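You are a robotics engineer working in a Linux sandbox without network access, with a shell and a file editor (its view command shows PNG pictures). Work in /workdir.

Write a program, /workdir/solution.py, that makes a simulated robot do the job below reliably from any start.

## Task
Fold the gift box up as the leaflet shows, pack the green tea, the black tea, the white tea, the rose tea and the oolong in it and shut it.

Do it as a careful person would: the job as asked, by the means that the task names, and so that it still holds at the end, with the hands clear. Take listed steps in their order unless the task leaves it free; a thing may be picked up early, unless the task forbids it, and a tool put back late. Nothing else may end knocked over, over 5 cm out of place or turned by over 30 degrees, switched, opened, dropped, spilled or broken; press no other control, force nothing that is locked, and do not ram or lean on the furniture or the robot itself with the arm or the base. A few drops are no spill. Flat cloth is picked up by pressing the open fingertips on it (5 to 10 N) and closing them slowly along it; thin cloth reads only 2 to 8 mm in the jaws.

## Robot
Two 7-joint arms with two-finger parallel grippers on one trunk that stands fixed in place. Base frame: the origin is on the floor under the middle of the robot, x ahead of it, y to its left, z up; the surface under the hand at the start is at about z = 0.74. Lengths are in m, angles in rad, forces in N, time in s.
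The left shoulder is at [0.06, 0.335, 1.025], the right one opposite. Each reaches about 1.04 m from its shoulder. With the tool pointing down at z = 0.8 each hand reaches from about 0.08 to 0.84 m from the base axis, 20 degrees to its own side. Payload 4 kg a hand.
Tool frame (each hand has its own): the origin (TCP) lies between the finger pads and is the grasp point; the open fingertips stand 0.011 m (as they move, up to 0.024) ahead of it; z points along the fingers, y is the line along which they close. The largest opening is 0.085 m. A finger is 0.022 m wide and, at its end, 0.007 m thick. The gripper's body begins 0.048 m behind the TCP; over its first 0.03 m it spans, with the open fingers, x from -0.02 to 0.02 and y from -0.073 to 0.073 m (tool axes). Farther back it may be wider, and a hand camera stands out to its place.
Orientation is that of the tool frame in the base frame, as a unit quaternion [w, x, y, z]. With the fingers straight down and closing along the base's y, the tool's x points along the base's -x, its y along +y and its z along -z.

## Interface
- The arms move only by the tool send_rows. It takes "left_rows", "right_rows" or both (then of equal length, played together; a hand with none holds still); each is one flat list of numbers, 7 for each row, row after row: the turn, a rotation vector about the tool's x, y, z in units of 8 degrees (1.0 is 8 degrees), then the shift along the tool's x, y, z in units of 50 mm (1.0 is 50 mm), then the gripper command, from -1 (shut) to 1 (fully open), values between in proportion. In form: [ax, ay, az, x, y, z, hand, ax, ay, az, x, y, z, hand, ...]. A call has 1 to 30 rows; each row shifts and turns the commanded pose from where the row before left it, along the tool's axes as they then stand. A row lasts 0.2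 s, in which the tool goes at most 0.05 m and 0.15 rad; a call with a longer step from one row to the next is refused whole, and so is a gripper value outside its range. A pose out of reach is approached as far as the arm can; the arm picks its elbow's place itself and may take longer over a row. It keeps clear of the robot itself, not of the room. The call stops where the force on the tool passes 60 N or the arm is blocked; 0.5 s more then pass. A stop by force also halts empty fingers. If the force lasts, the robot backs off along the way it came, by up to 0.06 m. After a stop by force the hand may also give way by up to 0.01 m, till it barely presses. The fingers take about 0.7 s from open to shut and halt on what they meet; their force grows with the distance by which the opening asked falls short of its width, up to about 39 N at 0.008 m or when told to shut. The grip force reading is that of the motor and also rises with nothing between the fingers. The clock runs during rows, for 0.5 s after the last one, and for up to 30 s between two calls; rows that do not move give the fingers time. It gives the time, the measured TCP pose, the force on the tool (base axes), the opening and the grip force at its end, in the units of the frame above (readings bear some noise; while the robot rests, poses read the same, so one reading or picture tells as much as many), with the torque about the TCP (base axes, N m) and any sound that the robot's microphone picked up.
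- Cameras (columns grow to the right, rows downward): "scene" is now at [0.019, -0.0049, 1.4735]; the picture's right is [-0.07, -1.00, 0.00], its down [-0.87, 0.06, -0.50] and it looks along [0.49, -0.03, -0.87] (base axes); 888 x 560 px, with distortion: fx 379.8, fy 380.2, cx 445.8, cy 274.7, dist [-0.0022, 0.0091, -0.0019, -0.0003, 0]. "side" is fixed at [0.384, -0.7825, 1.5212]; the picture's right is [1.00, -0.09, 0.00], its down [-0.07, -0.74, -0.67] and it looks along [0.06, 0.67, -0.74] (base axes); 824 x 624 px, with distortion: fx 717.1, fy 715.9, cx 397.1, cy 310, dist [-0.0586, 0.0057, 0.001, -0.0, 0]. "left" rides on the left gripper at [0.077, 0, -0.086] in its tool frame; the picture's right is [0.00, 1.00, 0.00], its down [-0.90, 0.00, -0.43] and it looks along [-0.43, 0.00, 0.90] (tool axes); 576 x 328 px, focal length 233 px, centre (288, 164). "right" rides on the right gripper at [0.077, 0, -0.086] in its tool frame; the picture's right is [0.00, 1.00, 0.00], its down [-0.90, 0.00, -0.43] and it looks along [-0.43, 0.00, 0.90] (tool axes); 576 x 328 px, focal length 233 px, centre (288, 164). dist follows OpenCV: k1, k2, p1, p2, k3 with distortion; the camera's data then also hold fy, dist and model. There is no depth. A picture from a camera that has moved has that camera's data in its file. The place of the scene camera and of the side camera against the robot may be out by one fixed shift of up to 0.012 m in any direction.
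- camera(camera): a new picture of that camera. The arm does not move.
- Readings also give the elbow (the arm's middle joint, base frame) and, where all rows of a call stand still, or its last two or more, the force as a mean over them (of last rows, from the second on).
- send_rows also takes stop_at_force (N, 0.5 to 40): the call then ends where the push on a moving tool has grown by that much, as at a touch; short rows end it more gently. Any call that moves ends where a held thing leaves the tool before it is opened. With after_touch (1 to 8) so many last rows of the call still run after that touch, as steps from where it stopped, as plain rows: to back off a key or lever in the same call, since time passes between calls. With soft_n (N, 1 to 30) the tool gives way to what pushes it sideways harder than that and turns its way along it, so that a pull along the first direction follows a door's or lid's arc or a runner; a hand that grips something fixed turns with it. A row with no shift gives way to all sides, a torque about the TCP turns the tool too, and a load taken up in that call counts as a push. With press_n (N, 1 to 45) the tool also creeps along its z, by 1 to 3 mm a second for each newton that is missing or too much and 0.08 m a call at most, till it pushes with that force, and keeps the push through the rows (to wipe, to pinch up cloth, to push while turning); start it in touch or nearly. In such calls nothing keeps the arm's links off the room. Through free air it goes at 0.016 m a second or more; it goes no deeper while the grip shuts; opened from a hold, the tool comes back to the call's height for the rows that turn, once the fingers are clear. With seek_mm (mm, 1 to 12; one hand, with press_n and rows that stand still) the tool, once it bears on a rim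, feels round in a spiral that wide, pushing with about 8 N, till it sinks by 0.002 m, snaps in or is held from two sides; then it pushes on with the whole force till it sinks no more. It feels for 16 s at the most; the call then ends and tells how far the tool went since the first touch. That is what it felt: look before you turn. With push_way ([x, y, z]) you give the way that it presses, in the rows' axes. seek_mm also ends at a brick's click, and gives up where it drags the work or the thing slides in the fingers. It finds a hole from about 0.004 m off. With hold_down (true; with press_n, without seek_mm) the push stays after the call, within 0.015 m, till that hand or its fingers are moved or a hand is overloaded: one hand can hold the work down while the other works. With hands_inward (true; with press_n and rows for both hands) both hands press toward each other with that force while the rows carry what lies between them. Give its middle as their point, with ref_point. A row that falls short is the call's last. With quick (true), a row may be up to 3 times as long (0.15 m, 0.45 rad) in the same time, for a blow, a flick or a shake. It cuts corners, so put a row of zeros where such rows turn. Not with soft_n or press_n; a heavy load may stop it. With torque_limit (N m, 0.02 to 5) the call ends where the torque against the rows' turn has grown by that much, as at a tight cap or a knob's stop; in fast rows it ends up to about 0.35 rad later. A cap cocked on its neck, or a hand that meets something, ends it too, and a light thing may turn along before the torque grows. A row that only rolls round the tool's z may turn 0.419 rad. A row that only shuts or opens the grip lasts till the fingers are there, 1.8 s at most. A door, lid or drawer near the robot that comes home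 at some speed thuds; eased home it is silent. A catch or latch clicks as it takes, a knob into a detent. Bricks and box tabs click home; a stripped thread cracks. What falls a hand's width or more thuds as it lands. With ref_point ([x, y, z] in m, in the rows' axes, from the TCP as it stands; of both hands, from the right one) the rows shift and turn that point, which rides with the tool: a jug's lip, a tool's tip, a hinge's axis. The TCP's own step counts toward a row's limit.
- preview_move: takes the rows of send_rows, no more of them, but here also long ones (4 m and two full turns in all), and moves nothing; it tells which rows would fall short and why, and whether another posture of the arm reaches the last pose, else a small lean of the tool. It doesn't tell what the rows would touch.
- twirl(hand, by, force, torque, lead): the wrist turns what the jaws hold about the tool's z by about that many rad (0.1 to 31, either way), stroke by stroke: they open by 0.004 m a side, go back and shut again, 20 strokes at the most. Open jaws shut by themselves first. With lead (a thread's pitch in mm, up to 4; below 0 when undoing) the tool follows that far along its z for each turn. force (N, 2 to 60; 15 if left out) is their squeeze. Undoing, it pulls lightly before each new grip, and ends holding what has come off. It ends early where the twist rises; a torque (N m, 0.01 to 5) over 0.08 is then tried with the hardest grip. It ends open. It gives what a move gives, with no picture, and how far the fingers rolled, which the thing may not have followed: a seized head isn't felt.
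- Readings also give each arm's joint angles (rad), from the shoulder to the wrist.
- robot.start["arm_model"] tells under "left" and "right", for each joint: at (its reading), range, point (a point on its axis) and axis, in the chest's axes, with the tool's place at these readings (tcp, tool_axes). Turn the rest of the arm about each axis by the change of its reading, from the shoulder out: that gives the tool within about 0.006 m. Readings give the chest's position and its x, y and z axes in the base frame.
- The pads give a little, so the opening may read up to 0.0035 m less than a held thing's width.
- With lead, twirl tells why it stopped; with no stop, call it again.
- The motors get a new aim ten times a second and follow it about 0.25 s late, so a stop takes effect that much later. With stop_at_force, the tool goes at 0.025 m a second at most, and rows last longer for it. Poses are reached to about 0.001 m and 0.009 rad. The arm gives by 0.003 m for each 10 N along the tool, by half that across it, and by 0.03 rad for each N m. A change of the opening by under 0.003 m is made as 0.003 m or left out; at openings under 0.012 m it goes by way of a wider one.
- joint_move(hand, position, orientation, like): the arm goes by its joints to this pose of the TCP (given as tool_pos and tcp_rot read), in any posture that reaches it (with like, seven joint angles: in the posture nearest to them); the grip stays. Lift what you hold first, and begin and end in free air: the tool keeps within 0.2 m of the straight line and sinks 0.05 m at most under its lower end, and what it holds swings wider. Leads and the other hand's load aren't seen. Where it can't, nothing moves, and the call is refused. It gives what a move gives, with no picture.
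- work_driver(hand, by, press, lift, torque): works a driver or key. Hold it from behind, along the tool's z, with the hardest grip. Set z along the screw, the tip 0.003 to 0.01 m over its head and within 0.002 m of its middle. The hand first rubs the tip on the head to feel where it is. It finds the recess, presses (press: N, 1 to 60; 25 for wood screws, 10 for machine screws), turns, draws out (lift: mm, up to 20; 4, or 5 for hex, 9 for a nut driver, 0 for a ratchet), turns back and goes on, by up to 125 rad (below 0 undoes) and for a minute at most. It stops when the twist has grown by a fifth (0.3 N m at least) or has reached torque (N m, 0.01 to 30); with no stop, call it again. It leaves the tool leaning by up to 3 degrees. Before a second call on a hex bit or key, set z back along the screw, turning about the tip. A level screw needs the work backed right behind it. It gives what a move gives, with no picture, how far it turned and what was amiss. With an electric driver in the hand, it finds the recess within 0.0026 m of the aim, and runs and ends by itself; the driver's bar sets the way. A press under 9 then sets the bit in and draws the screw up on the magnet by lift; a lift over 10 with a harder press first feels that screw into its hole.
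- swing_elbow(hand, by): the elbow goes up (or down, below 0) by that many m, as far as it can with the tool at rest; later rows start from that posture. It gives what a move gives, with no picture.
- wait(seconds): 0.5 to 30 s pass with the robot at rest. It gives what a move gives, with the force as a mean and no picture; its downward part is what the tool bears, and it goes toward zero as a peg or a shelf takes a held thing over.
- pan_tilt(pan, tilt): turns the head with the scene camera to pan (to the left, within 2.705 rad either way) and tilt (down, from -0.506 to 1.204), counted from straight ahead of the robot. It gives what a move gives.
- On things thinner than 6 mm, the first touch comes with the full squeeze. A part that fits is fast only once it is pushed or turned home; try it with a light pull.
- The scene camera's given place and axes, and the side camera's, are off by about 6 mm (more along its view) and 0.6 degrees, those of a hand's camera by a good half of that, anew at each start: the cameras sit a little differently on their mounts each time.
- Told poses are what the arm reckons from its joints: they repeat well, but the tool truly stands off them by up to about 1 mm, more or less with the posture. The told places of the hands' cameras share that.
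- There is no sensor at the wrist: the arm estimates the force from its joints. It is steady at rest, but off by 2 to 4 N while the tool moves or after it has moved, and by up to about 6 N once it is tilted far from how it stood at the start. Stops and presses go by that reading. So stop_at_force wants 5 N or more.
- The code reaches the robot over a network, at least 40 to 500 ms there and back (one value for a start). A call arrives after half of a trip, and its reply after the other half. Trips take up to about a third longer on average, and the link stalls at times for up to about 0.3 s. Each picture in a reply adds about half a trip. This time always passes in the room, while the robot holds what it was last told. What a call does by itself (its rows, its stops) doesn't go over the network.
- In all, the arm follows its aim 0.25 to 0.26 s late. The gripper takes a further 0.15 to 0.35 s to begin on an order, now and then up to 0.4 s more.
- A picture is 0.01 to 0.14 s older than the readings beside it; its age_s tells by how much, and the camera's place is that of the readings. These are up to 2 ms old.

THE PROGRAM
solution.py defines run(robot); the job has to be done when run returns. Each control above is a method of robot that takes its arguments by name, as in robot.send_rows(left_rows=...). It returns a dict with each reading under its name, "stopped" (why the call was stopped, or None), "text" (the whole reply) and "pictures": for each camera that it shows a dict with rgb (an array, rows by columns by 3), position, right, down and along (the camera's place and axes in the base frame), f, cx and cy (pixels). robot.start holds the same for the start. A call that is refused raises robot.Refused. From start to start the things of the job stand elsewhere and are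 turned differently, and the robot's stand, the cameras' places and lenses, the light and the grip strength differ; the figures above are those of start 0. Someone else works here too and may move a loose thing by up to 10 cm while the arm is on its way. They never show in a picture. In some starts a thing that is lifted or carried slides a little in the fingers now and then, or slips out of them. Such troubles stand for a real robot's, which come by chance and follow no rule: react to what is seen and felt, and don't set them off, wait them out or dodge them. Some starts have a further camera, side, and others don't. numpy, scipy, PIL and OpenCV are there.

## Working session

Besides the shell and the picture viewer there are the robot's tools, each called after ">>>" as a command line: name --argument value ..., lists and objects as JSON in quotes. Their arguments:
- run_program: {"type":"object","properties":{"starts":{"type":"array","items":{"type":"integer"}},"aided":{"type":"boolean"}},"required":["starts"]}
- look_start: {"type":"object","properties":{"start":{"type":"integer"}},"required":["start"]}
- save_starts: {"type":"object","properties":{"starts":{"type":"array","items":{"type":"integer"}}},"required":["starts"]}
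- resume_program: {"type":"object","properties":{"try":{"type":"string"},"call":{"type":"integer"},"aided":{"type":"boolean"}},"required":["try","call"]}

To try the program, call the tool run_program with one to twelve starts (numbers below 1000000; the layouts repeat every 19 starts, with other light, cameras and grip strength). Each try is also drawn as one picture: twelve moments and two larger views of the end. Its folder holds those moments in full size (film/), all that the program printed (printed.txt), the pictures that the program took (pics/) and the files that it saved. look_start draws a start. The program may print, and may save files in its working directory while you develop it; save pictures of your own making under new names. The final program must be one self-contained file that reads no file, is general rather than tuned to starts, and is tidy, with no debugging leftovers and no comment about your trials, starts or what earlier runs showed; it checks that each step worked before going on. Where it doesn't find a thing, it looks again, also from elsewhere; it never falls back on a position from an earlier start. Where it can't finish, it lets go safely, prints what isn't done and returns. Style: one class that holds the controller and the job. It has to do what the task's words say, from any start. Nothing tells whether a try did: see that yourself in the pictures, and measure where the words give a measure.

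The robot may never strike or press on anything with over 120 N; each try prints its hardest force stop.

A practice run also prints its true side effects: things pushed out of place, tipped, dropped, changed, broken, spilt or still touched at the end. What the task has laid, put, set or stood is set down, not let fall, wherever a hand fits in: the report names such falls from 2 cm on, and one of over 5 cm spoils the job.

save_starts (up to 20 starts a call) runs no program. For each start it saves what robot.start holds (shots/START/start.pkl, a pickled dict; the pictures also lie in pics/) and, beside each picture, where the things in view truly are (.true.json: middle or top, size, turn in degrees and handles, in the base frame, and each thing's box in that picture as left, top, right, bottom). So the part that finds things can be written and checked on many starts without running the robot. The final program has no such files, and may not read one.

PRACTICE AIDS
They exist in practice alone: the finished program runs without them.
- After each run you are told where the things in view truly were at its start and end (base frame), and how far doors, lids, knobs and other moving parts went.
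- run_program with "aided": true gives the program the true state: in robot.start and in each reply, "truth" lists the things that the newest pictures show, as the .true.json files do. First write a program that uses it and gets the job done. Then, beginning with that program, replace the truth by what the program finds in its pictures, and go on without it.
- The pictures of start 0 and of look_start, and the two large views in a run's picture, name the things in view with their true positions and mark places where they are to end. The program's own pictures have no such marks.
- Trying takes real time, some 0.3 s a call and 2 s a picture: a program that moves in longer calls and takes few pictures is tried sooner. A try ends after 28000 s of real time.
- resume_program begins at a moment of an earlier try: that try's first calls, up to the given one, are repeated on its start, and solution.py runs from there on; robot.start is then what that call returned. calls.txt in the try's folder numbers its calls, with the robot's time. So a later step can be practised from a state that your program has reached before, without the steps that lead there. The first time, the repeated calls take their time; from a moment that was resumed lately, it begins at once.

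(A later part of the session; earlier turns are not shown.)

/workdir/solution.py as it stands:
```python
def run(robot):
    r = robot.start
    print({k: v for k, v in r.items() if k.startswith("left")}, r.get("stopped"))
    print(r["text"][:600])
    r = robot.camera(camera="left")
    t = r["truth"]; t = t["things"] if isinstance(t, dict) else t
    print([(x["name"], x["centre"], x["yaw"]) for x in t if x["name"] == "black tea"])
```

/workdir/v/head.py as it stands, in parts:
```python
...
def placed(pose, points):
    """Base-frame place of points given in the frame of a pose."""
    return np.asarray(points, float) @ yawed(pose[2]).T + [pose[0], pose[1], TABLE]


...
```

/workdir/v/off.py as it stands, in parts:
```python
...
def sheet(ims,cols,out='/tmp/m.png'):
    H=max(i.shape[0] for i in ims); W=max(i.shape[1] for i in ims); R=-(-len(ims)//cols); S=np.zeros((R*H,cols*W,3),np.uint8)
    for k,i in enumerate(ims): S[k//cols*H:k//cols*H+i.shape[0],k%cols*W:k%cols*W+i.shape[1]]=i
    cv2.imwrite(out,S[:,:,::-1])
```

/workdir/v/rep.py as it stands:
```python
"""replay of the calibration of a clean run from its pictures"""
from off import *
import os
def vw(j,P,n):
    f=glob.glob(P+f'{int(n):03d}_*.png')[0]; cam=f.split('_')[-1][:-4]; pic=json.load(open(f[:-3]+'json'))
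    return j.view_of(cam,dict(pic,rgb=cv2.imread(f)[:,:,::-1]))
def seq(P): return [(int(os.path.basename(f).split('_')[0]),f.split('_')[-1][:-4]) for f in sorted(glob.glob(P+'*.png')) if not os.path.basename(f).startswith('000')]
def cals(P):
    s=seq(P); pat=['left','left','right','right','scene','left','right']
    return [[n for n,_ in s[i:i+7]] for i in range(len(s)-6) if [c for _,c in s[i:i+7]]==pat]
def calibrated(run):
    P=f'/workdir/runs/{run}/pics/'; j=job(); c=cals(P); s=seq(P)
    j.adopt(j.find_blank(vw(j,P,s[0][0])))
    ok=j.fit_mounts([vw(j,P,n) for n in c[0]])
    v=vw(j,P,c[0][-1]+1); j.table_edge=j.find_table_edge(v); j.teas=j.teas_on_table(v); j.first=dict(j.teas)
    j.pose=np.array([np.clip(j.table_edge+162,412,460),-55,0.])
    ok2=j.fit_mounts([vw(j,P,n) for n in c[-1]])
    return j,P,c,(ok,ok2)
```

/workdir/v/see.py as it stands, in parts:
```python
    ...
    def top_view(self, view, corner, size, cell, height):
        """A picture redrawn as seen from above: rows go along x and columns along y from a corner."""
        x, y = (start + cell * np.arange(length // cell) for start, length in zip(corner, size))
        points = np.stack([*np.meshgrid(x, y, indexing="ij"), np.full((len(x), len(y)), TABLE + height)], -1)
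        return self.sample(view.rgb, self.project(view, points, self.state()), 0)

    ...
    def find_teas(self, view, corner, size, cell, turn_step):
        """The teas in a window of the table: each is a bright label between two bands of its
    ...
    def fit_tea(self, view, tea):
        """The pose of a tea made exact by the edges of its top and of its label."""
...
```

>>> resume_program --try "112_start66" --call 337 --aided true

```text
start 66: the program ran to its end; ended at 623 s after 1 calls; force stops 0; side effects: none; picture: runs/113_start66/film.png
truly, at the start (base frame, m): gift box middle [0.619, 0.017, 0.741], turned -13.0 degrees; green tea middle [0.391, 0.313, 0.748], turned 127.0 degrees; gift box inside top [0.619, 0.019, 0.743], turned -13.0 degrees; black tea middle [0.362, 0.109, 0.748], turned 55.0 degrees; white tea middle [0.357, 0.188, 0.748], turned 77.0 degrees; rose tea middle [0.565, -0.356, 0.748], turned 156.0 degrees; oolong middle [0.394, -0.329, 0.748], turned -4.0 degrees; gift box left back ear middle [0.532, 0.142, 0.741], turned to 0.0 degrees (shut 90.0, open 0.0); gift box left lid wing middle [0.564, 0.239, 0.741], turned to 0.0 degrees (shut 90.0, open 0.0); gift box left side middle [0.509, 0.043, 0.741], turned to 0.0 degrees (shut 90.0, open 0.0); gift box back wall middle [0.642, 0.118, 0.741], turned to -0.0 degrees (shut 90.0, open 0.0); gift box lid middle [0.664, 0.213, 0.741], turned to 0.0 degrees (shut 90.0, open 0.0); gift box lid flap middle [0.685, 0.304, 0.741], turned to 0.0 degrees (shut 90.0, open 0.0); gift box inner wall middle [0.585, -0.132, 0.741], turned to 0.0 degrees (shut 90.0, open 0.0); gift box wall top middle [0.59, -0.108, 0.741], turned to -0.0 degrees (shut 90.0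, open 0.0); gift box left front ear middle [0.485, -0.06, 0.741], turned to -0.0 degrees (shut 90.0, open 0.0)
truly, at the end (base frame, m): gift box middle [0.42, -0.054, 0.741], turned -90.0 degrees; green tea middle [0.422, -0.053, 0.751], turned 90.0 degrees; gift box inside top [0.422, -0.054, 0.743], turned -90.0 degrees; black tea middle [0.442, 0.242, 0.748], turned 57.0 degrees; white tea middle [0.357, 0.188, 0.748], turned 77.0 degrees; rose tea middle [0.565, -0.356, 0.748], turned 156.0 degrees; oolong middle [0.394, -0.329, 0.748], turned -4.0 degrees; gift box left side middle [0.421, 0.038, 0.763], turned to 89.2 degrees (shut 90.0, open 0.0); gift box left back ear middle [0.497, 0.013, 0.763], turned to 94.7 degrees (shut 90.0, open 0.0); gift box right lid wing middle [0.573, -0.142, 0.841], turned to 89.0 degrees (shut 90.0, open 0.0); gift box left front ear middle [0.342, 0.011, 0.763], turned to 89.5 degrees (shut 90.0, open 0.0); gift box left lid wing middle [0.574, 0.033, 0.841], turned to 88.2 degrees (shut 90.0, open 0.0); gift box right side middle [0.42, -0.146, 0.763], turned to 89.2 degrees (shut 90.0, open 0.0); gift box right back ear middle [0.497, -0.122, 0.763], turned to 92.4 degrees (shut 90.0, open 0.0); gift box right front ear middle [0.341, -0.118, 0.763], turned to 89.5 degrees (shut 90.0, open 0.0); gift box back wall middle [0.518, -0.054, 0.756], turned to 42.1 degrees (shut 90.0, open 0.0)
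truly, parts that move: gift box left back ear turns from 90 (shut) to 0 (open) degrees: 0 at the start, -51.1 to 167.2 on the way, 94.7 at the end; gift box left lid wing turns from 90 (shut) to 0 (open) degrees: 0 at the start, 0 to 154.2 on the way, 88.2 at the end; gift box left side turns from 90 (shut) to 0 (open) degrees: 0 at the start, 0 to 152.5 on the way, 89.2 at the end; gift box back wall turns from 90 (shut) to 0 (open) degrees: -0 at the start, -0.1 to 42.1 on the way, 42.1 at the end; gift box lid turns from 90 (shut) to 0 (open) degrees: 0 at the start, 0 to 19.3 on the way, 6.5 at the end; gift box lid flap turns from 90 (shut) to 0 (open) degrees: 0 at the start, 0 to 110.2 on the way, 59.5 at the end; gift box inner wall turns from 90 (shut) to 0 (open) degrees: 0 at the start, -0.5 to 109.1 on the way, 88.5 at the end; gift box wall top turns from 90 (shut) to 0 (open) degrees: -0 at the start, -0 to 98.4 on the way, 90.5 at the end
{'left_tool_pos': [0.4399, 0.2467, 0.7789], 'left_tcp_rot': [0.004, -0.56, 0.829, -0.003], 'left_force': [-0.4, 0.5, -2.3], 'left_mean force': [2.32, 0.42, 13.86], 'left_ft_torque': [-0.07, -0.05, 0.02], 'left_grip_width': 0.0412, 'left_grip_force': 0.1, 'left_joint angles': [-0.539, 1.148, -1.321, 2.026, 1.286, 1.175, 0.574], 'left_elbow': [0.382, 0.535, 1.203], "left joints allow a turn about the tool's z of": [2.443, -5.934]} stopped in row 2 (left hand): the held thing left the tool; the commanded pose is now the measured one
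time_s: 622.5
left_tool_pos: [0.4399, 0.2467, 0.7789]
left_tcp_rot: [0.004, -0.56, 0.829, -0.003]
left_force: [-0.4, 0.5, -2.3]
left_mean force: [2.32, 0.42, 13.86]
left_ft_torque: [-0.07, -0.05, 0.02]
left_grip_width: 0.0412
left_grip_force: 0.1
left_joint angles: [-0.539, 1.148, -1.321, 2.026, 1.286, 1.175, 0.574]
left_elbow: [0.382, 0.535, 1.203]
right_tool_pos: [0.4498, -0.3302, 0.9598]
right_tcp_rot: [-0.342, 0.618, 0.619, 0.343]
right_force: [0.3, -0.7, 0.7]
right_mean force: [-1.26, -0.6, 0.62]
right_ft_torque: [0.11, 0.1, 0.11]
right_grip_width: 0.0851
right_grip_force: 0.0
right_joint
[('black tea', [0.442, 0.242, 0.748], 57.0)]
```

>>> resume_program --try "112_start66" --call 336 --aided true

```text
start 66: the program ran to its end; ended at 620 s after 1 calls; force stops 0; side effects: gb tea is still touched; picture: runs/114_start66/film.png
truly, at the start (base frame, m): gift box middle [0.619, 0.017, 0.741], turned -13.0 degrees; green tea middle [0.391, 0.313, 0.748], turned 127.0 degrees; gift box inside top [0.619, 0.019, 0.743], turned -13.0 degrees; black tea middle [0.362, 0.109, 0.748], turned 55.0 degrees; white tea middle [0.357, 0.188, 0.748], turned 77.0 degrees; rose tea middle [0.565, -0.356, 0.748], turned 156.0 degrees; oolong middle [0.394, -0.329, 0.748], turned -4.0 degrees; gift box left back ear middle [0.532, 0.142, 0.741], turned to 0.0 degrees (shut 90.0, open 0.0); gift box left lid wing middle [0.564, 0.239, 0.741], turned to 0.0 degrees (shut 90.0, open 0.0); gift box left side middle [0.509, 0.043, 0.741], turned to 0.0 degrees (shut 90.0, open 0.0); gift box back wall middle [0.642, 0.118, 0.741], turned to -0.0 degrees (shut 90.0, open 0.0); gift box lid middle [0.664, 0.213, 0.741], turned to 0.0 degrees (shut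 90.0, open 0.0); gift box lid flap middle [0.685, 0.304, 0.741], turned to 0.0 degrees (shut 90.0, open 0.0); gift box inner wall middle [0.585, -0.132, 0.741], turned to 0.0 degrees (shut 90.0, open 0.0); gift box wall top middle [0.59, -0.108, 0.741], turned to -0.0 degrees (shut 90.0, open 0.0); gift box left front ear middle [0.485, -0.06, 0.741], turned to -0.0 degrees (shut 90.0, open 0.0)
truly, at the end (base frame, m): gift box middle [0.42, -0.054, 0.741], turned -90.0 degrees; green tea middle [0.422, -0.053, 0.751], turned 90.0 degrees; gift box inside top [0.422, -0.054, 0.743], turned -90.0 degrees; black tea middle [0.446, 0.241, 0.748], turned 56.0 degrees; white tea middle [0.357, 0.188, 0.748], turned 77.0 degrees; rose tea middle [0.565, -0.356, 0.748], turned 156.0 degrees; oolong middle [0.394, -0.329, 0.748], turned -4.0 degrees; gift box left side middle [0.421, 0.038, 0.763], turned to 89.2 degrees (shut 90.0, open 0.0); gift box left back ear middle [0.497, 0.013, 0.763], turned to 94.7 degrees (shut 90.0, open 0.0); gift box right lid wing middle [0.573, -0.142, 0.841], turned to 89.0 degrees (shut 90.0, open 0.0); gift box left front ear middle [0.342, 0.011, 0.763], turned to 89.5 degrees (shut 90.0, open 0.0); gift box left lid wing middle [0.574, 0.033, 0.841], turned to 88.2 degrees (shut 90.0, open 0.0); gift box right side middle [0.42, -0.146, 0.763], turned to 89.2 degrees (shut 90.0, open 0.0); gift box right back ear middle [0.497, -0.122, 0.763], turned to 92.4 degrees (shut 90.0, open 0.0); gift box right front ear middle [0.341, -0.118, 0.763], turned to 89.5 degrees (shut 90.0, open 0.0); gift box back wall middle [0.518, -0.054, 0.756], turned to 42.1 degrees (shut 90.0, open 0.0)
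truly, parts that move: gift box left back ear turns from 90 (shut) to 0 (open) degrees: 0 at the start, -51.1 to 167.2 on the way, 94.7 at the end; gift box left lid wing turns from 90 (shut) to 0 (open) degrees: 0 at the start, 0 to 154.2 on the way, 88.2 at the end; gift box left side turns from 90 (shut) to 0 (open) degrees: 0 at the start, 0 to 152.5 on the way, 89.2 at the end; gift box back wall turns from 90 (shut) to 0 (open) degrees: -0 at the start, -0.1 to 42.1 on the way, 42.1 at the end; gift box lid turns from 90 (shut) to 0 (open) degrees: 0 at the start, 0 to 19.3 on the way, 6.5 at the end; gift box lid flap turns from 90 (shut) to 0 (open) degrees: 0 at the start, 0 to 110.2 on the way, 59.5 at the end; gift box inner wall turns from 90 (shut) to 0 (open) degrees: 0 at the start, -0.5 to 109.1 on the way, 88.5 at the end; gift box wall top turns from 90 (shut) to 0 (open) degrees: -0 at the start, -0 to 98.4 on the way, 90.5 at the end
{'left_tool_pos': [0.44, 0.2473, 0.773], 'left_tcp_rot': [0.006, -0.56, 0.829, -0.003], 'left_force': [4.0, 2.2, 6.7], 'left_ft_torque': [-0.14, -0.05, 0.22], 'left_grip_width': 0.0651, 'left_grip_force': 2.7, 'left_joint angles': [-0.536, 1.159, -1.312, 2.033, 1.306, 1.171, 0.56], 'left_elbow': [0.384, 0.534, 1.1989], "left joints allow a turn about the tool's z of": [2.443, -5.934]} None
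time_s: 620.1
left_tool_pos: [0.44, 0.2473, 0.773]
left_tcp_rot: [0.006, -0.56, 0.829, -0.003]
left_force: [4.0, 2.2, 6.7]
left_ft_torque: [-0.14, -0.05, 0.22]
left_grip_width: 0.0651
left_grip_force: 2.7
left_joint angles: [-0.536, 1.159, -1.312, 2.033, 1.306, 1.171, 0.56]
left_elbow: [0.384, 0.534, 1.1989]
right_tool_pos: [0.4494, -0.3302, 0.9598]
right_tcp_rot: [-0.342, 0.618, 0.619, 0.343]
right_force: [-1.5, -0.9, 0.7]
right_ft_torque: [0.2, -0.04, -0.11]
right_grip_width: 0.0851
right_grip_force: 0.0
right_joint angles: [-1.283, 1.351, -1.587, 1.716, 0.379, 1.199, 1.347]
right_elbow: [0.
[('black tea', [0.446, 0.241, 0.748], 56.0)]
```

>>> resume_program --try "112_start64" --call 324 --aided true

```text
start 64: the program ran to its end; ended at 683 s after 1 calls; force stops 0; side effects: gb tea is still touched; picture: runs/115_start64/film.png
truly, at the start (base frame, m): gift box middle [0.453, 0.01, 0.741], turned -64.0 degrees; green tea middle [0.583, 0.365, 0.748], turned -164.0 degrees; gift box inside top [0.455, 0.011, 0.743], turned -64.0 degrees; black tea middle [0.432, 0.233, 0.748], turned 55.0 degrees; white tea middle [0.533, 0.251, 0.748], turned -22.0 degrees; rose tea middle [0.566, -0.332, 0.748], turned 157.0 degrees; oolong middle [0.658, -0.124, 0.748], turned -130.0 degrees; gift box right side middle [0.502, -0.092, 0.741], turned to 0.0 degrees (shut 90.0, open 0.0); gift box right back ear middle [0.594, -0.047, 0.741], turned to 0.0 degrees (shut 90.0, open 0.0); gift box right front ear middle [0.407, -0.137, 0.741], turned to -0.0 degrees (shut 90.0, open 0.0); gift box back wall middle [0.546, 0.055, 0.741], turned to -0.0 degrees (shut 90.0, open 0.0); gift box front wall middle [0.36, -0.035, 0.741], turned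 to -0.0 degrees (shut 90.0, open 0.0); gift box right lid wing middle [0.682, 0.006, 0.741], turned to 0.0 degrees (shut 90.0, open 0.0); gift box wall top middle [0.338, -0.045, 0.741], turned to -0.0 degrees (shut 90.0, open 0.0); gift box inner wall middle [0.316, -0.056, 0.741], turned to -0.0 degrees (shut 90.0, open 0.0); gift box lid middle [0.634, 0.098, 0.741], turned to 0.0 degrees (shut 90.0, open 0.0)
truly, at the end (base frame, m): gift box middle [0.42, -0.053, 0.741], turned -90.0 degrees; green tea middle [0.424, -0.053, 0.751], turned -180.0 degrees; gift box inside top [0.422, -0.053, 0.743], turned -90.0 degrees; black tea middle [0.426, 0.237, 0.748], turned 55.0 degrees; white tea middle [0.514, 0.286, 0.748], turned -22.0 degrees; rose tea middle [0.566, -0.332, 0.748], turned 157.0 degrees; oolong middle [0.648, -0.271, 0.748], turned -130.0 degrees; gift box left side middle [0.42, 0.039, 0.763], turned to 89.2 degrees (shut 90.0, open 0.0); gift box left back ear middle [0.497, 0.014, 0.763], turned to 93.5 degrees (shut 90.0, open 0.0); gift box left front ear middle [0.342, 0.012, 0.763], turned to 89.5 degrees (shut 90.0, open 0.0); gift box right lid wing middle [0.573, -0.141, 0.841], turned to 88.1 degrees (shut 90.0, open 0.0); gift box left lid wing middle [0.574, 0.034, 0.841], turned to 88.5 degrees (shut 90.0, open 0.0); gift box right side middle [0.42, -0.145, 0.763], turned to 89.2 degrees (shut 90.0, open 0.0); gift box right back ear middle [0.498, -0.121, 0.763], turned to 90.5 degrees (shut 90.0, open 0.0); gift box inner wall middle [0.345, -0.053, 0.763], turned to 88.7 degrees (shut 90.0, open 0.0); gift box wall top middle [0.341, -0.053, 0.785], turned to 90.3 degrees (shut 90.0, open 0.0)
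truly, parts that move: gift box right side turns from 90 (shut) to 0 (open) degrees: 0 at the start, 0 to 150 on the way, 89.2 at the end; gift box right back ear turns from 90 (shut) to 0 (open) degrees: 0 at the start, -41.6 to 161.8 on the way, 90.5 at the end; gift box right front ear turns from 90 (shut) to 0 (open) degrees: -0 at the start, -41.6 to 165.8 on the way, 89.5 at the end; gift box back wall turns from 90 (shut) to 0 (open) degrees: -0 at the start, -0.1 to 42.1 on the way, 42.1 at the end; gift box front wall turns from 90 (shut) to 0 (open) degrees: -0 at the start, -0 to 90.7 on the way, 89.3 at the end; gift box right lid wing turns from 90 (shut) to 0 (open) degrees: 0 at the start, 0 to 153.3 on the way, 88.1 at the end; gift box wall top turns from 90 (shut) to 0 (open) degrees: -0 at the start, -0.6 to 98.5 on the way, 90.3 at the end; gift box inner wall turns from 90 (shut) to 0 (open) degrees: -0 at the start, -1.2 to 109.1 on the way, 88.7 at the end
{'left_tool_pos': [0.4243, 0.236, 0.7773], 'left_tcp_rot': [0.007, -0.469, 0.883, -0.008], 'left_force': [2.0, 0.5, 14.7], 'left_mean force': [2.32, 0.15, 14.12], 'left_ft_torque': [-0.23, -0.11, -0.15], 'left_grip_width': 0.0429, 'left_grip_force': 4.9, 'left_joint angles': [-0.335, 0.808, -0.864, 2.086, 1.004, 0.709, 0.963], 'left_elbow': [0.3421, 0.4359, 1.3191], "left joints allow a turn about the tool's z of": [2.269, -6.109]} None
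time_s: 682.4
left_tool_pos: [0.4243, 0.236, 0.7773]
left_tcp_rot: [0.007, -0.469, 0.883, -0.008]
left_force: [2.0, 0.5, 14.7]
left_mean force: [2.32, 0.15, 14.12]
left_ft_torque: [-0.23, -0.11, -0.15]
left_grip_width: 0.0429
left_grip_force: 4.9
left_joint angles: [-0.335, 0.808, -0.864, 2.086, 1.004, 0.709, 0.963]
left_elbow: [0.3421, 0.4359, 1.3191]
right_tool_pos: [0.4503, -0.3311, 0.9602]
right_tcp_rot: [-0.344, 0.618, 0.618, 0.343]
right_force: [4.0, -0.5, 3.7]
right_mean force: [3.93, -0.55, 3.64]
right_ft_torque: [-0.58, 0.02, 0.42]
right_grip_width: 0.0848
right_grip_force: 0.1
right_
[('black tea', [0.426, 0.237, 0.748], 55.0)]
```

```bash
cd /workdir; grep -l "jaws have missed\|has landed" runs/*/printed.txt | tr '\n' ' '; cp v/sol_112.py solution.py
```

```text
runs/074_start12/printed.txt runs/082_start33/printed.txt runs/083_start33/printed.txt runs/104_start60/printed.txt runs/112_start64/printed.txt runs/112_start66/printed.txt 
```

```bash
cd /workdir/v; cat > t27.py <<'E'
from rep import *
ims=[]
for run,cases in (('112_start64',((359,(432,233)),(361,(432,233)),(375,(426,237)))),('112_start66',((371,(446,241)),(373,(446,241)),(388,(442,242))))):
    j,P,c,ok=calibrated(run); j.pose=np.array([420,-54,0.])
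    for n,fr in cases:
        v=vw(j,P,n); c=np.subtract(fr,75)
        ts=j.find_teas(v,c,(150,150),2,10)
        t=max([t for t in ts.values() if dist(t[:2],fr)<15],key=lambda t:t.score)
        f=j.fit_tea(v,t)
        print(n,fr,{k:(int(t.x),int(t.y),int(t.yaw),round(float(t.score),2)) for k,t in ts.items()},np.array(f[:3]))
        im=j.top_view(v,c,(150,150),1/3,17).astype(np.uint8).copy()
        for x,col in ((t,(0,255,255)),(f,(255,0,0))):
            for du,dv in ((22,22),(9,19)):
                pts=placed(x,[(du,dv,0),(du,-dv,0),(-du,-dv,0),(-du,dv,0)])[:,:2]
                cv2.polylines(im,[np.int32((pts-c)[:,::-1]*3)],True,col,1)
        ims.append(im)
sheet(ims,3)
E
rm -f /tmp/m.png; python t27.py
```

```text
359 (432, 233) {'black tea': (431, 228, 150, 1.06)} [431.8 231.8 146. ]
361 (432, 233) {'white tea': (421, 238, 60, 1.01)} [421. 238.  58.]
375 (426, 237) {'black tea': (427, 234, 140, 0.97)} [427.  234.8 146. ]
371 (446, 241) {'black tea': (445, 238, 150, 1.1)} [446.5 241.  146. ]
373 (446, 241) {'white tea': (437, 246, 70, 1.0)} [437.  247.5  68. ]
388 (442, 242) {'black tea': (439, 239, 140, 0.98)} [442.8 241.2 146. ]
```

View /tmp/m.png

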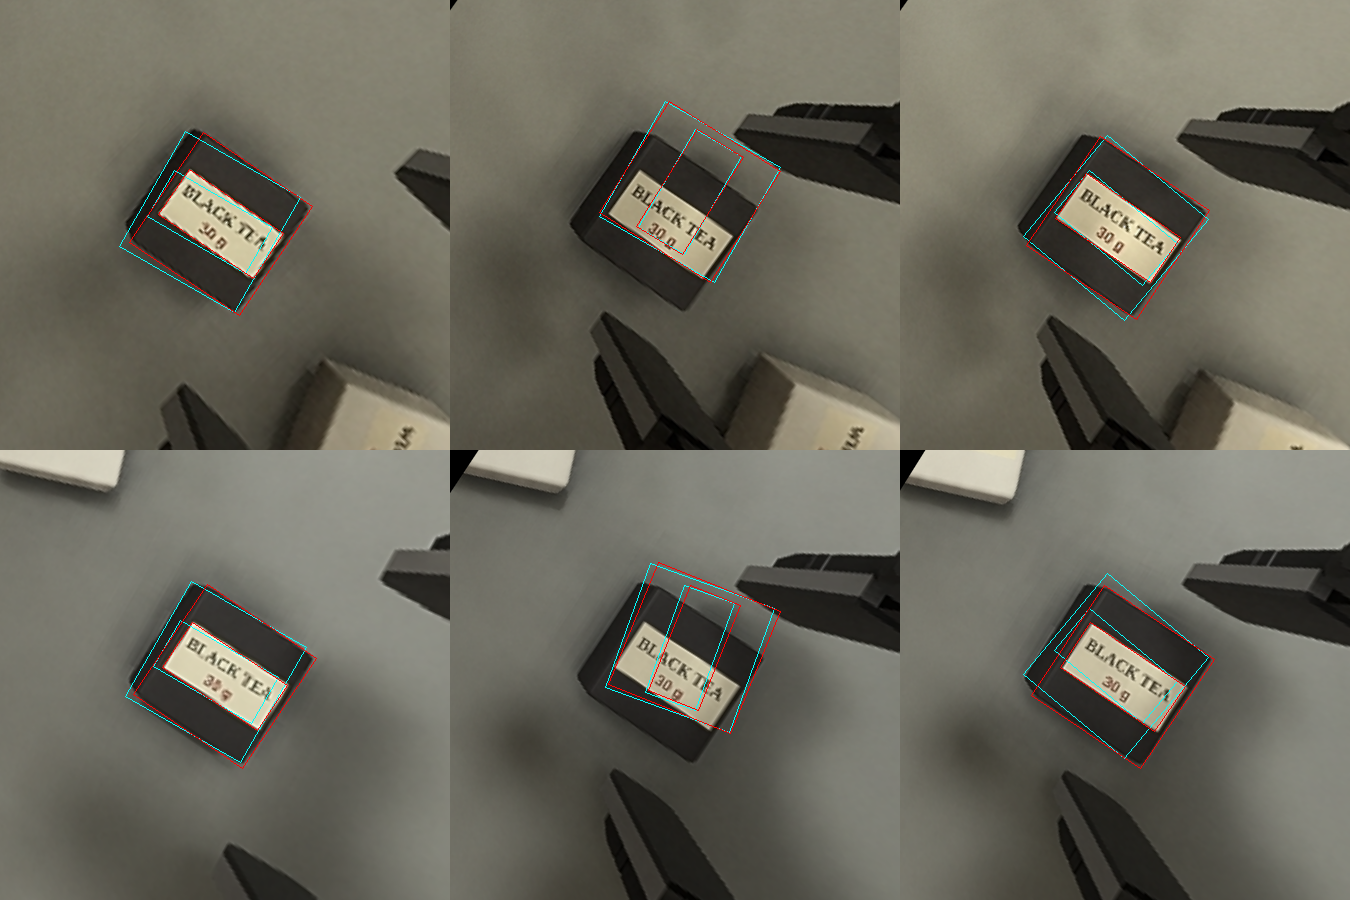

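```bash
cd /workdir && cat v/see.py
```

```text
    # ------------------------------------------------------------------ model of the box

    @staticmethod
    def trace_rim():
        """The edges of all panels of the flat blank, and points along them."""
        outlines = [np.array(outline, np.float32) for _, outline in PANELS.values()]
        edges, points = [], []
        for panel, corners in enumerate(outlines):
            for a, b in zip(corners, np.roll(corners, -1, 0)):
                length = np.linalg.norm(b - a)
                normal = np.array([b[1] - a[1], a[0] - b[0]]) / length
                normal *= np.sign(normal @ (a - corners.mean(0)))
                beyond = ((a + b) / 2 + normal / 2).tolist()
                cut = all(cv2.pointPolygonTest(other, beyond, False) < 0 for other in outlines)
                edges.append((panel, [(*a, 0), (*b, 0), (*b, 2 * HALF), (*a, 2 * HALF)], (*normal, 0), cut))
                count = max(1, int(length / 5))
                for along in (np.arange(count) + 0.5) / count:
                    u, v = a + along * (b - a)
                    if not (u < -170 and 28 < abs(v) < 72):     # the tabs are not modelled
                        points.append((panel, (u, v, HALF), (*normal, 0)))
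        columns = [np.array(column) for column in (*zip(*edges), *zip(*points))]
        return SimpleNamespace(**dict(zip(
            ("edge_panel", "edge_quad", "edge_normal", "edge_cut", "panel", "point", "normal"), columns)))

    def state(self):
        return np.concatenate([self.pose, list(self.angle.values()), self.mounts.ravel()])

    def adopt(self, state):
        self.pose = np.array([*state[:2], wrapped(state[2])])
        self.angle.update(zip(PANELS, state[ANGLES]))
        self.mounts = state[MOUNTS].reshape(-1, 6).copy()

    @staticmethod
    def panel_frames(state):
        """Rotations and shifts that take the panels from the flat blank to the base frame."""
        frames = {"floor": (yawed(state[2]), placed(state[POSE], (0, 0, 0)))}
        for (name, (parent, outline)), angle in zip(PANELS.items(), state[ANGLES]):
            if parent:
                (u0, v0), (u1, v1), (u2, v2) = outline[0], outline[1], outline[-1]
                axis = np.array([u2 - u0, v2 - v0, 0]) / np.hypot(u2 - u0, v2 - v0)
                bend = turn(axis * np.sign(axis[0] * (v1 - v0) - axis[1] * (u1 - u0)), angle)
                pivot = np.array([u0, v0, HALF])
                rot, shift = frames[parent]
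                frames[name] = (rot @ bend, shift + rot @ (pivot - bend @ pivot))
        return tuple(np.array(part) for part in zip(*frames.values()))

    def rim_points(self, state):
        """Points along the panels' edges, with the outward normals of edge and inner face."""
        rots, shifts = (part[self.rim.panel] for part in self.panel_frames(state))
        return (np.einsum("nij,nj->ni", rots, self.rim.point) + shifts,
                np.einsum("nij,nj->ni", rots, self.rim.normal), rots[:, :, 2])

    # ------------------------------------------------------------------ seeing

    def take(self, camera):
        return self.view_of(camera, self.robot.camera(camera=camera)["pictures"][camera])

    @staticmethod
    def view_of(camera, picture):
        """A picture with what is worked out from it once: how red it is, and, at twice its size,
        how far each pixel speaks for or against a face of the card."""
        rgb = np.asarray(picture["rgb"], np.float32)
        excess = rgb[..., 0] - rgb[..., 1]
        red = excess / (rgb[..., 0] + rgb[..., 1] + 6)
        card = np.clip((cv2.resize(red, None, fx=2, fy=2) - 0.31) / 0.1, -1, 1)
        return SimpleNamespace(
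            index=CAMERAS.index(camera), picture=picture, rgb=rgb, excess=excess, red=red, card=card,
            origin=1000 * np.array(picture["position"]),
            axes=np.array([picture["right"], picture["down"], picture["along"]]))

    @staticmethod
    def project(view, points, state):
        mount = state[MOUNTS].reshape(-1, 6)[view.index]
        seen = ((points - view.origin) @ view.axes.T + mount[3:]) @ turn(mount[:3], 1).T
        depth = np.maximum(seen[..., 2], 20)
        x, y = seen[..., 0] / depth, seen[..., 1] / depth
        lens = view.picture
        if "dist" in lens:
            k1, k2, p1, p2, k3 = lens["dist"]
            r2 = x * x + y * y
            gain = 1 + r2 * (k1 + r2 * (k2 + r2 * k3))
            x, y = (x * gain + 2 * p1 * x * y + p2 * (r2 + 2 * x * x),
                    y * gain + 2 * p2 * x * y + p1 * (r2 + 2 * y * y))
        return np.stack([lens["f"] * x + lens["cx"], lens.get("fy", lens["f"]) * y + lens["cy"]], -1)

    @staticmethod
    def sample(image, pixels, outside=np.nan, how=cv2.INTER_LINEAR):
        return cv2.remap(image, pixels.astype(np.float32), None, how, borderValue=(outside,) * 3)

    def draw(self, view, state, frames):
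        """Labels of the box as a camera would see it, at twice the picture's size: each face has
        the number of its panel plus one."""
        def drawn(points):
            return np.round(16 * (2 * self.project(view, points, state) + 0.5)).astype(np.int32)

        rim, (rots, shifts) = self.rim, frames
        quads = np.einsum("nij,nkj->nki", rots[rim.edge_panel], rim.edge_quad) + shifts[rim.edge_panel, None]
        pixels = drawn(quads)
        sight = view.origin - quads[:, 0]
        facing = np.einsum("nij,nj,ni->n", rots[rim.edge_panel], rim.edge_normal, sight) > 0
        edges = [np.flatnonzero(rim.edge_panel == panel) for panel in range(len(PANELS))]
        centres = np.array([quads[own].mean((0, 1)) for own in edges])
        order = np.lexsort((-np.linalg.norm(centres - view.origin, axis=1), centres[:, 2] > TABLE + 5))
        labels = np.zeros(view.card.shape, np.uint8)
        for panel in order.tolist():
            own = edges[panel]
            for edge in own[facing[own]]:
                cv2.fillConvexPoly(labels, pixels[edge], CUT if rim.edge_cut[edge] else panel + 1, shift=4)
            corner = 3 if rots[panel][:, 2] @ sight[own[0]] > 0 else 0
            cv2.fillConvexPoly(labels, pixels[own, corner], panel + 1, shift=4)
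            if panel == LID and not corner:
                cv2.fillConvexPoly(labels, drawn(LID_PRINT @ rots[panel].T + shifts[panel]), CUT, shift=4)
        return labels

    def overlap(self, views, state):
        """How well the faces of the box cover what is red in the pictures, and nothing else."""
        frames, total = self.panel_frames(state), 0
        for view in views:
            faces = cv2.inRange(self.draw(view, state, frames), 1, CUT - 1)
            total += cv2.mean(view.card, faces)[0] * cv2.countNonZero(faces)
        return total

    def scan(self, views, state, name, values):
        """The state with one unknown set to the value that fits best."""
        trials = np.tile(state, (len(values) + 1, 1))
        trials[1:, UNKNOWNS.index(name)] = values
        return max(trials, key=lambda trial: self.overlap(views, trial))

    def find_edges(self, view, state, reach):
        """Where the red faces end in a picture, up to reach pixels from where they should."""
        points, normals, faces = self.rim_points(state)
        side = np.sign(((view.origin - points) * faces).sum(1))[:, None]
        points = points + HALF * side * faces
        pixels = self.project(view, points, state)
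        along = self.project(view, points + np.cross(faces, normals), state) - pixels
        out = along[:, ::-1] * (1, -1) / (np.linalg.norm(along, axis=1, keepdims=True) + 1e-9)
        out *= np.sign(((self.project(view, points + normals, state) - pixels) * out).sum(1))[:, None]

        def across_edge(steps):
            return pixels[:, None] + np.array(steps)[:, None] * out[:, None]

        labels = self.sample(self.draw(view, state, self.panel_frames(state)),
                             2 * across_edge([-1.5, 1.2, 2.5, 4]) + 0.5, 0, cv2.INTER_NEAREST)
        steps = np.arange(-reach - 2, reach + 2.1, 0.5)
        excess, red = (self.sample(image, across_edge(steps)) for image in (view.excess, view.red))
        due = ((labels[:, 0] == self.rim.panel + 1) & np.isin(labels[:, 1:], (0, CUT)).all(1)
               & np.isfinite(excess).all(1))
        drop = np.nan_to_num(excess[:, :-4] - excess[:, 4:])
        rows, steepest = np.arange(len(drop))[:, None], drop.argmax(1)[:, None]
        near = np.clip(steepest, 2, drop.shape[1] - 3) + np.arange(-2, 3)
        weight = np.maximum(drop[rows, near] - drop[rows, steepest] / 2, 1e-9)
        offset = (weight * steps[2:-2][near]).sum(1) / weight.sum(1)
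        inner, outer = red[rows[:, 0], near[:, 0]], red[rows[:, 0], near[:, 4] + 4]
        found = due & (near[:, 2] == steepest[:, 0]) & (inner > 0.27) & (inner - outer > 0.16)
        return SimpleNamespace(due=due.sum(), found=found, side=side[found], out=out[found],
                               pixels=(pixels + offset[:, None] * out)[found])

    def refine(self, views, state, spread, reaches=(6, 3, 2)):
        """Fit the outline of the box to the pictures; spread tells how far each unknown may be off.
        Gives the state and the share of the outline that the pictures bear out."""
        prior, free = state, np.flatnonzero(spread)
        for reach in reaches:
            seen = [self.find_edges(view, state, reach) for view in views]

            def misses(trial):
                points, _, faces = self.rim_points(trial)
                return np.concatenate([
                    ((self.project(view, (points[edges.found] + HALF * edges.side * faces[edges.found]), trial)
                      - edges.pixels) * edges.out).sum(1) for view, edges in zip(views, seen)])

            miss = misses(state)
            slopes = np.stack([misses(state + 1e-3 * np.eye(len(state))[k]) - miss for k in free], 1) / 1e-3
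            change = np.zeros(len(free))
            for _ in range(6):
                weight = 1 / (1 + ((miss + slopes @ change) / (reach / 4)) ** 2) ** 2
                change = -np.linalg.solve(
                    slopes.T @ (slopes * weight[:, None]) + np.diag(spread[free] ** -2.0),
                    slopes.T @ (weight * miss) + (state - prior)[free] / spread[free] ** 2)
            state = state.copy()
            state[free] += change
        return state, (np.abs(misses(state)) < 0.8).sum() / max(1, sum(edges.due for edges in seen))

    def top_view(self, view, corner, size, cell, height):
        """A picture redrawn as seen from above: rows go along x and columns along y from a corner."""
        x, y = (start + cell * np.arange(length // cell) for start, length in zip(corner, size))
        points = np.stack([*np.meshgrid(x, y, indexing="ij"), np.full((len(x), len(y)), TABLE + height)], -1)
        return self.sample(view.rgb, self.project(view, points, self.state()), 0)

    def find_blank(self, view):
        """State with the flat blank on the largest red patch of the table, or None."""
        corner, cell = np.array([100, -600]), 4
        rgb = self.top_view(view, corner, (850, 1200), cell, 2 * HALF)
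        red = (rgb[..., 0] - rgb[..., 1] > 0.3 * (rgb[..., 0] + rgb[..., 1] + 6)).astype(np.uint8)
        count, _, stats, centres = cv2.connectedComponentsWithStats(red)
        if count < 2 or stats[1:, 4].max() * cell ** 2 < 60000:
            return None
        centre = corner + cell * centres[1 + stats[1:, 4].argmax()][::-1]
        trials = np.tile(self.state(), (120, 1))
        trials[:, 2] = np.arange(-180, 180, 3)
        trials[:, :2] = centre - BLANK_MIDDLE * np.transpose(cos_sin(trials[:, 2]))
        return max(trials, key=lambda trial: self.overlap([view], trial))

    def find_table_edge(self, view):
        """x of the table's front edge, where its colour ends on both sides of the blank."""
        colour = np.log(self.top_view(view, (120, -480), (300, 960), 2, 0) + 4)
        step = np.linalg.norm(colour[4:] - colour[:-4], axis=2)
        rows = np.flatnonzero(np.median(step, axis=1) > 0.15)
        if not len(rows):
            raise RuntimeError("the table's edge is not in view")
        return 120 + 2 * rows[-1] + 2

    def colours_from_above(self, view, corner, size, cell, height):
        """Log brightness, red/green and blue/green in a window of the table, and its pixels' places."""
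        red, green, blue = np.log(self.top_view(view, corner, size, cell, height + 1) + 8).transpose(2, 0, 1)
        return np.dstack([green, red - green, blue - green]), corner + cell * np.dstack(np.indices(red.shape))

    @staticmethod
    def mean_colour(colour, cell, yaw, *patches):
        """Mean colour of some rectangles (u, v, du, dv) that lie round each pixel, turned by yaw."""
        grid = cell * np.arange(-(32 // cell), 32 // cell + 1)
        (x, y), (c, s) = np.meshgrid(grid, grid, indexing="ij"), cos_sin(yaw)
        kernel = sum(np.clip((du - abs(c * x + s * y - u)) / cell + 0.5, 0, 1)
                     * np.clip((dv - abs(c * y - s * x - v)) / cell + 0.5, 0, 1) for u, v, du, dv in patches)
        return cv2.filter2D(colour, -1, (kernel / kernel.sum()).astype(np.float32))

    @staticmethod
    def tea_score(rims, bands, tint):
        """How much like a tea a place looks, given the steps of colour at its four sides and its
        tint at some spots."""
        edges = np.linalg.norm(rims, axis=3)
        edges /= edges + 0.15
        miss = np.linalg.norm((bands - np.float32(tint)) * TINT_WEIGHT, axis=3).max(0)
        return edges.min(0) + edges.mean(0) - 2 * np.maximum(miss, 0.12)

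    def rule_out(self, scores, colour, places):
        """Spoil the scores of places at the picture's border, off the table, on the lid, or twice
        found empty."""
        span = 78 // int(round(places[1, 0, 0] - places[0, 0, 0]))
        unseen = cv2.blur(np.float32(colour[..., 0] < 2.1), (span, span)) > 0.03
        refuted = sum(np.linalg.norm(places - place, axis=2) < 20 for place in self.empty) > 1
        depth = places[..., 0] - self.table_edge
        u, v = np.moveaxis((places - self.pose[:2]) @ yawed(self.pose[2])[:2, :2], 2, 0)
        scores[..., unseen | (depth < 0) | (depth > 470) | ((abs(u - 200) < 115) & (abs(v) < 105)) | refuted] = -9
        return scores

    def find_teas(self, view, corner, size, cell, turn_step):
        """The teas in a window of the table: each is a bright label between two bands of its
        colour, with an edge on all four sides."""
        colour, places = self.colours_from_above(view, corner, size, cell, TEA_HEIGHT)
        table = np.median(colour[colour[..., 1] < 0.5], axis=0)
        scores, labels, found = [], [], {}
        for yaw in range(0, 180, turn_step):
            mean = partial(self.mean_colour, colour, cell, yaw)
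            label = mean((0, 0, 8, 16))
            bands = [mean((u, -12, 3.5, 6), (u, 12, 3.5, 6)) - label for u in (-17, 17)]
            rims = [mean((20 * k, 0, 2, 19)) - mean((24 * k, 0, 2, 19)) for k in (-1, 1)]
            rims += [mean((-16, 20 * k, 5, 2), (16, 20 * k, 5, 2))
                     - mean((-16, 24 * k, 5, 2), (16, 24 * k, 5, 2)) for k in (-1, 1)]
            dull = (2 * np.clip(table[0] - 0.1 - label[..., 0], 0, 1)
                    + np.linalg.norm(label[..., 1:] - table[1:], axis=2))
            scores.append([self.tea_score(rims, bands, tint) - dull for tint in TEAS.values()])
            labels.append(label)
        scores = self.rule_out(np.array(scores), colour, places)
        for _ in TEAS:
            turns, kind, row, column = np.unravel_index(scores.argmax(), scores.shape)
            name = list(TEAS)[kind]
            if scores.max() > 0.72 - 0.7 * np.linalg.norm(TEAS[name] * TINT_WEIGHT):
                if scores.max() > SURE:
                    self.labels[view.index].append(labels[turns][row, column])
                found[name] = Tea(*places[row, column], turns * turn_step, "face up", scores.max())
                scores[:, :, np.linalg.norm(places - places[row, column], axis=2) < 36] = -9
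            scores[:, kind] = -9
        return found

    def find_tumbled(self, view, name, centre, radius):
        """The best match near a point for a tea whose label does not show."""
        return max((self.find_plain(view, name, lie, centre, radius) for lie in ("face down", "on edge")),
                   key=lambda tea: tea.score)

    def find_plain(self, view, name, lie, centre, radius):
        """The best match for a plain rectangle of a tea's colour; it scores a little less than a tea
        with a label."""
        height, [(du, dv)] = LIES[lie]
        colour, places = self.colours_from_above(
            view, np.subtract(centre, radius + 32), (2 * radius + 64,) * 2, 2, height)
        tint = TEAS[name] + np.median(self.labels[view.index] or sum(self.labels, []), axis=0)
        scores = []
        for yaw in range(0, 180, 10):
            mean = partial(self.mean_colour, colour, 2, yaw)
            bands = [mean((u * du, v * dv, du / 4, dv / 4)) for u in (-0.6, 0, 0.6) for v in (-0.6, 0, 0.6)]
            rims = [mean((k * (du - 2), 0, 2, dv - 3)) - mean((k * (du + 2), 0, 2, dv - 3)) for k in (-1, 1)]
            rims += [mean((0, k * (dv - 2), du - 3, 2)) - mean((0, k * (dv + 2), du - 3, 2)) for k in (-1, 1)]
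            scores.append(self.tea_score(rims, bands, tint) - 0.2)
        scores = self.rule_out(np.array(scores), colour, places)
        scores[:, np.linalg.norm(places - centre, axis=2) > radius] = -9
        for other in self.teas.keys() - {name}:
            scores[:, np.linalg.norm(places - self.teas[other][:2], axis=2) < 25] = -9
        turns, row, column = np.unravel_index(scores.argmax(), scores.shape)
        return Tea(*places[row, column], 10 * turns, lie, scores.max())

    def fit_tea(self, view, tea):
        """The pose of a tea made exact by the edges of its top and of its label."""
        height, rectangles = LIES[tea.lie]
        along, steps = np.linspace(-0.8, 0.8, 7), np.arange(-6, 6.1, 0.75)
        probes = np.array([[[(k * (du + side), a * dv, height) for a in along] for side in (-1, 1)]
                           for du, dv in rectangles for k in (-1, 1)]
                          + [[[(a * du, k * (dv + side), height) for a in along] for side in (-1, 1)]
                             for du, dv in rectangles for k in (-1, 1)])
        trials = [np.add(tea[:3], (x, y, yaw)) for x in steps for y in steps for yaw in range(-8, 9, 2)]
        points = np.array([placed(trial, probes.reshape(-1, 3)) for trial in trials])
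        colour = np.log(self.sample(view.rgb, self.project(view, points, self.state()), 0) + 8)
        inner, outer = colour.reshape(len(trials), *probes.shape).mean(3).transpose(2, 0, 1, 3)
        return Tea(*trials[np.sqrt(np.linalg.norm(inner - outer, axis=2)).sum(1).argmax()], *tea[3:])
```

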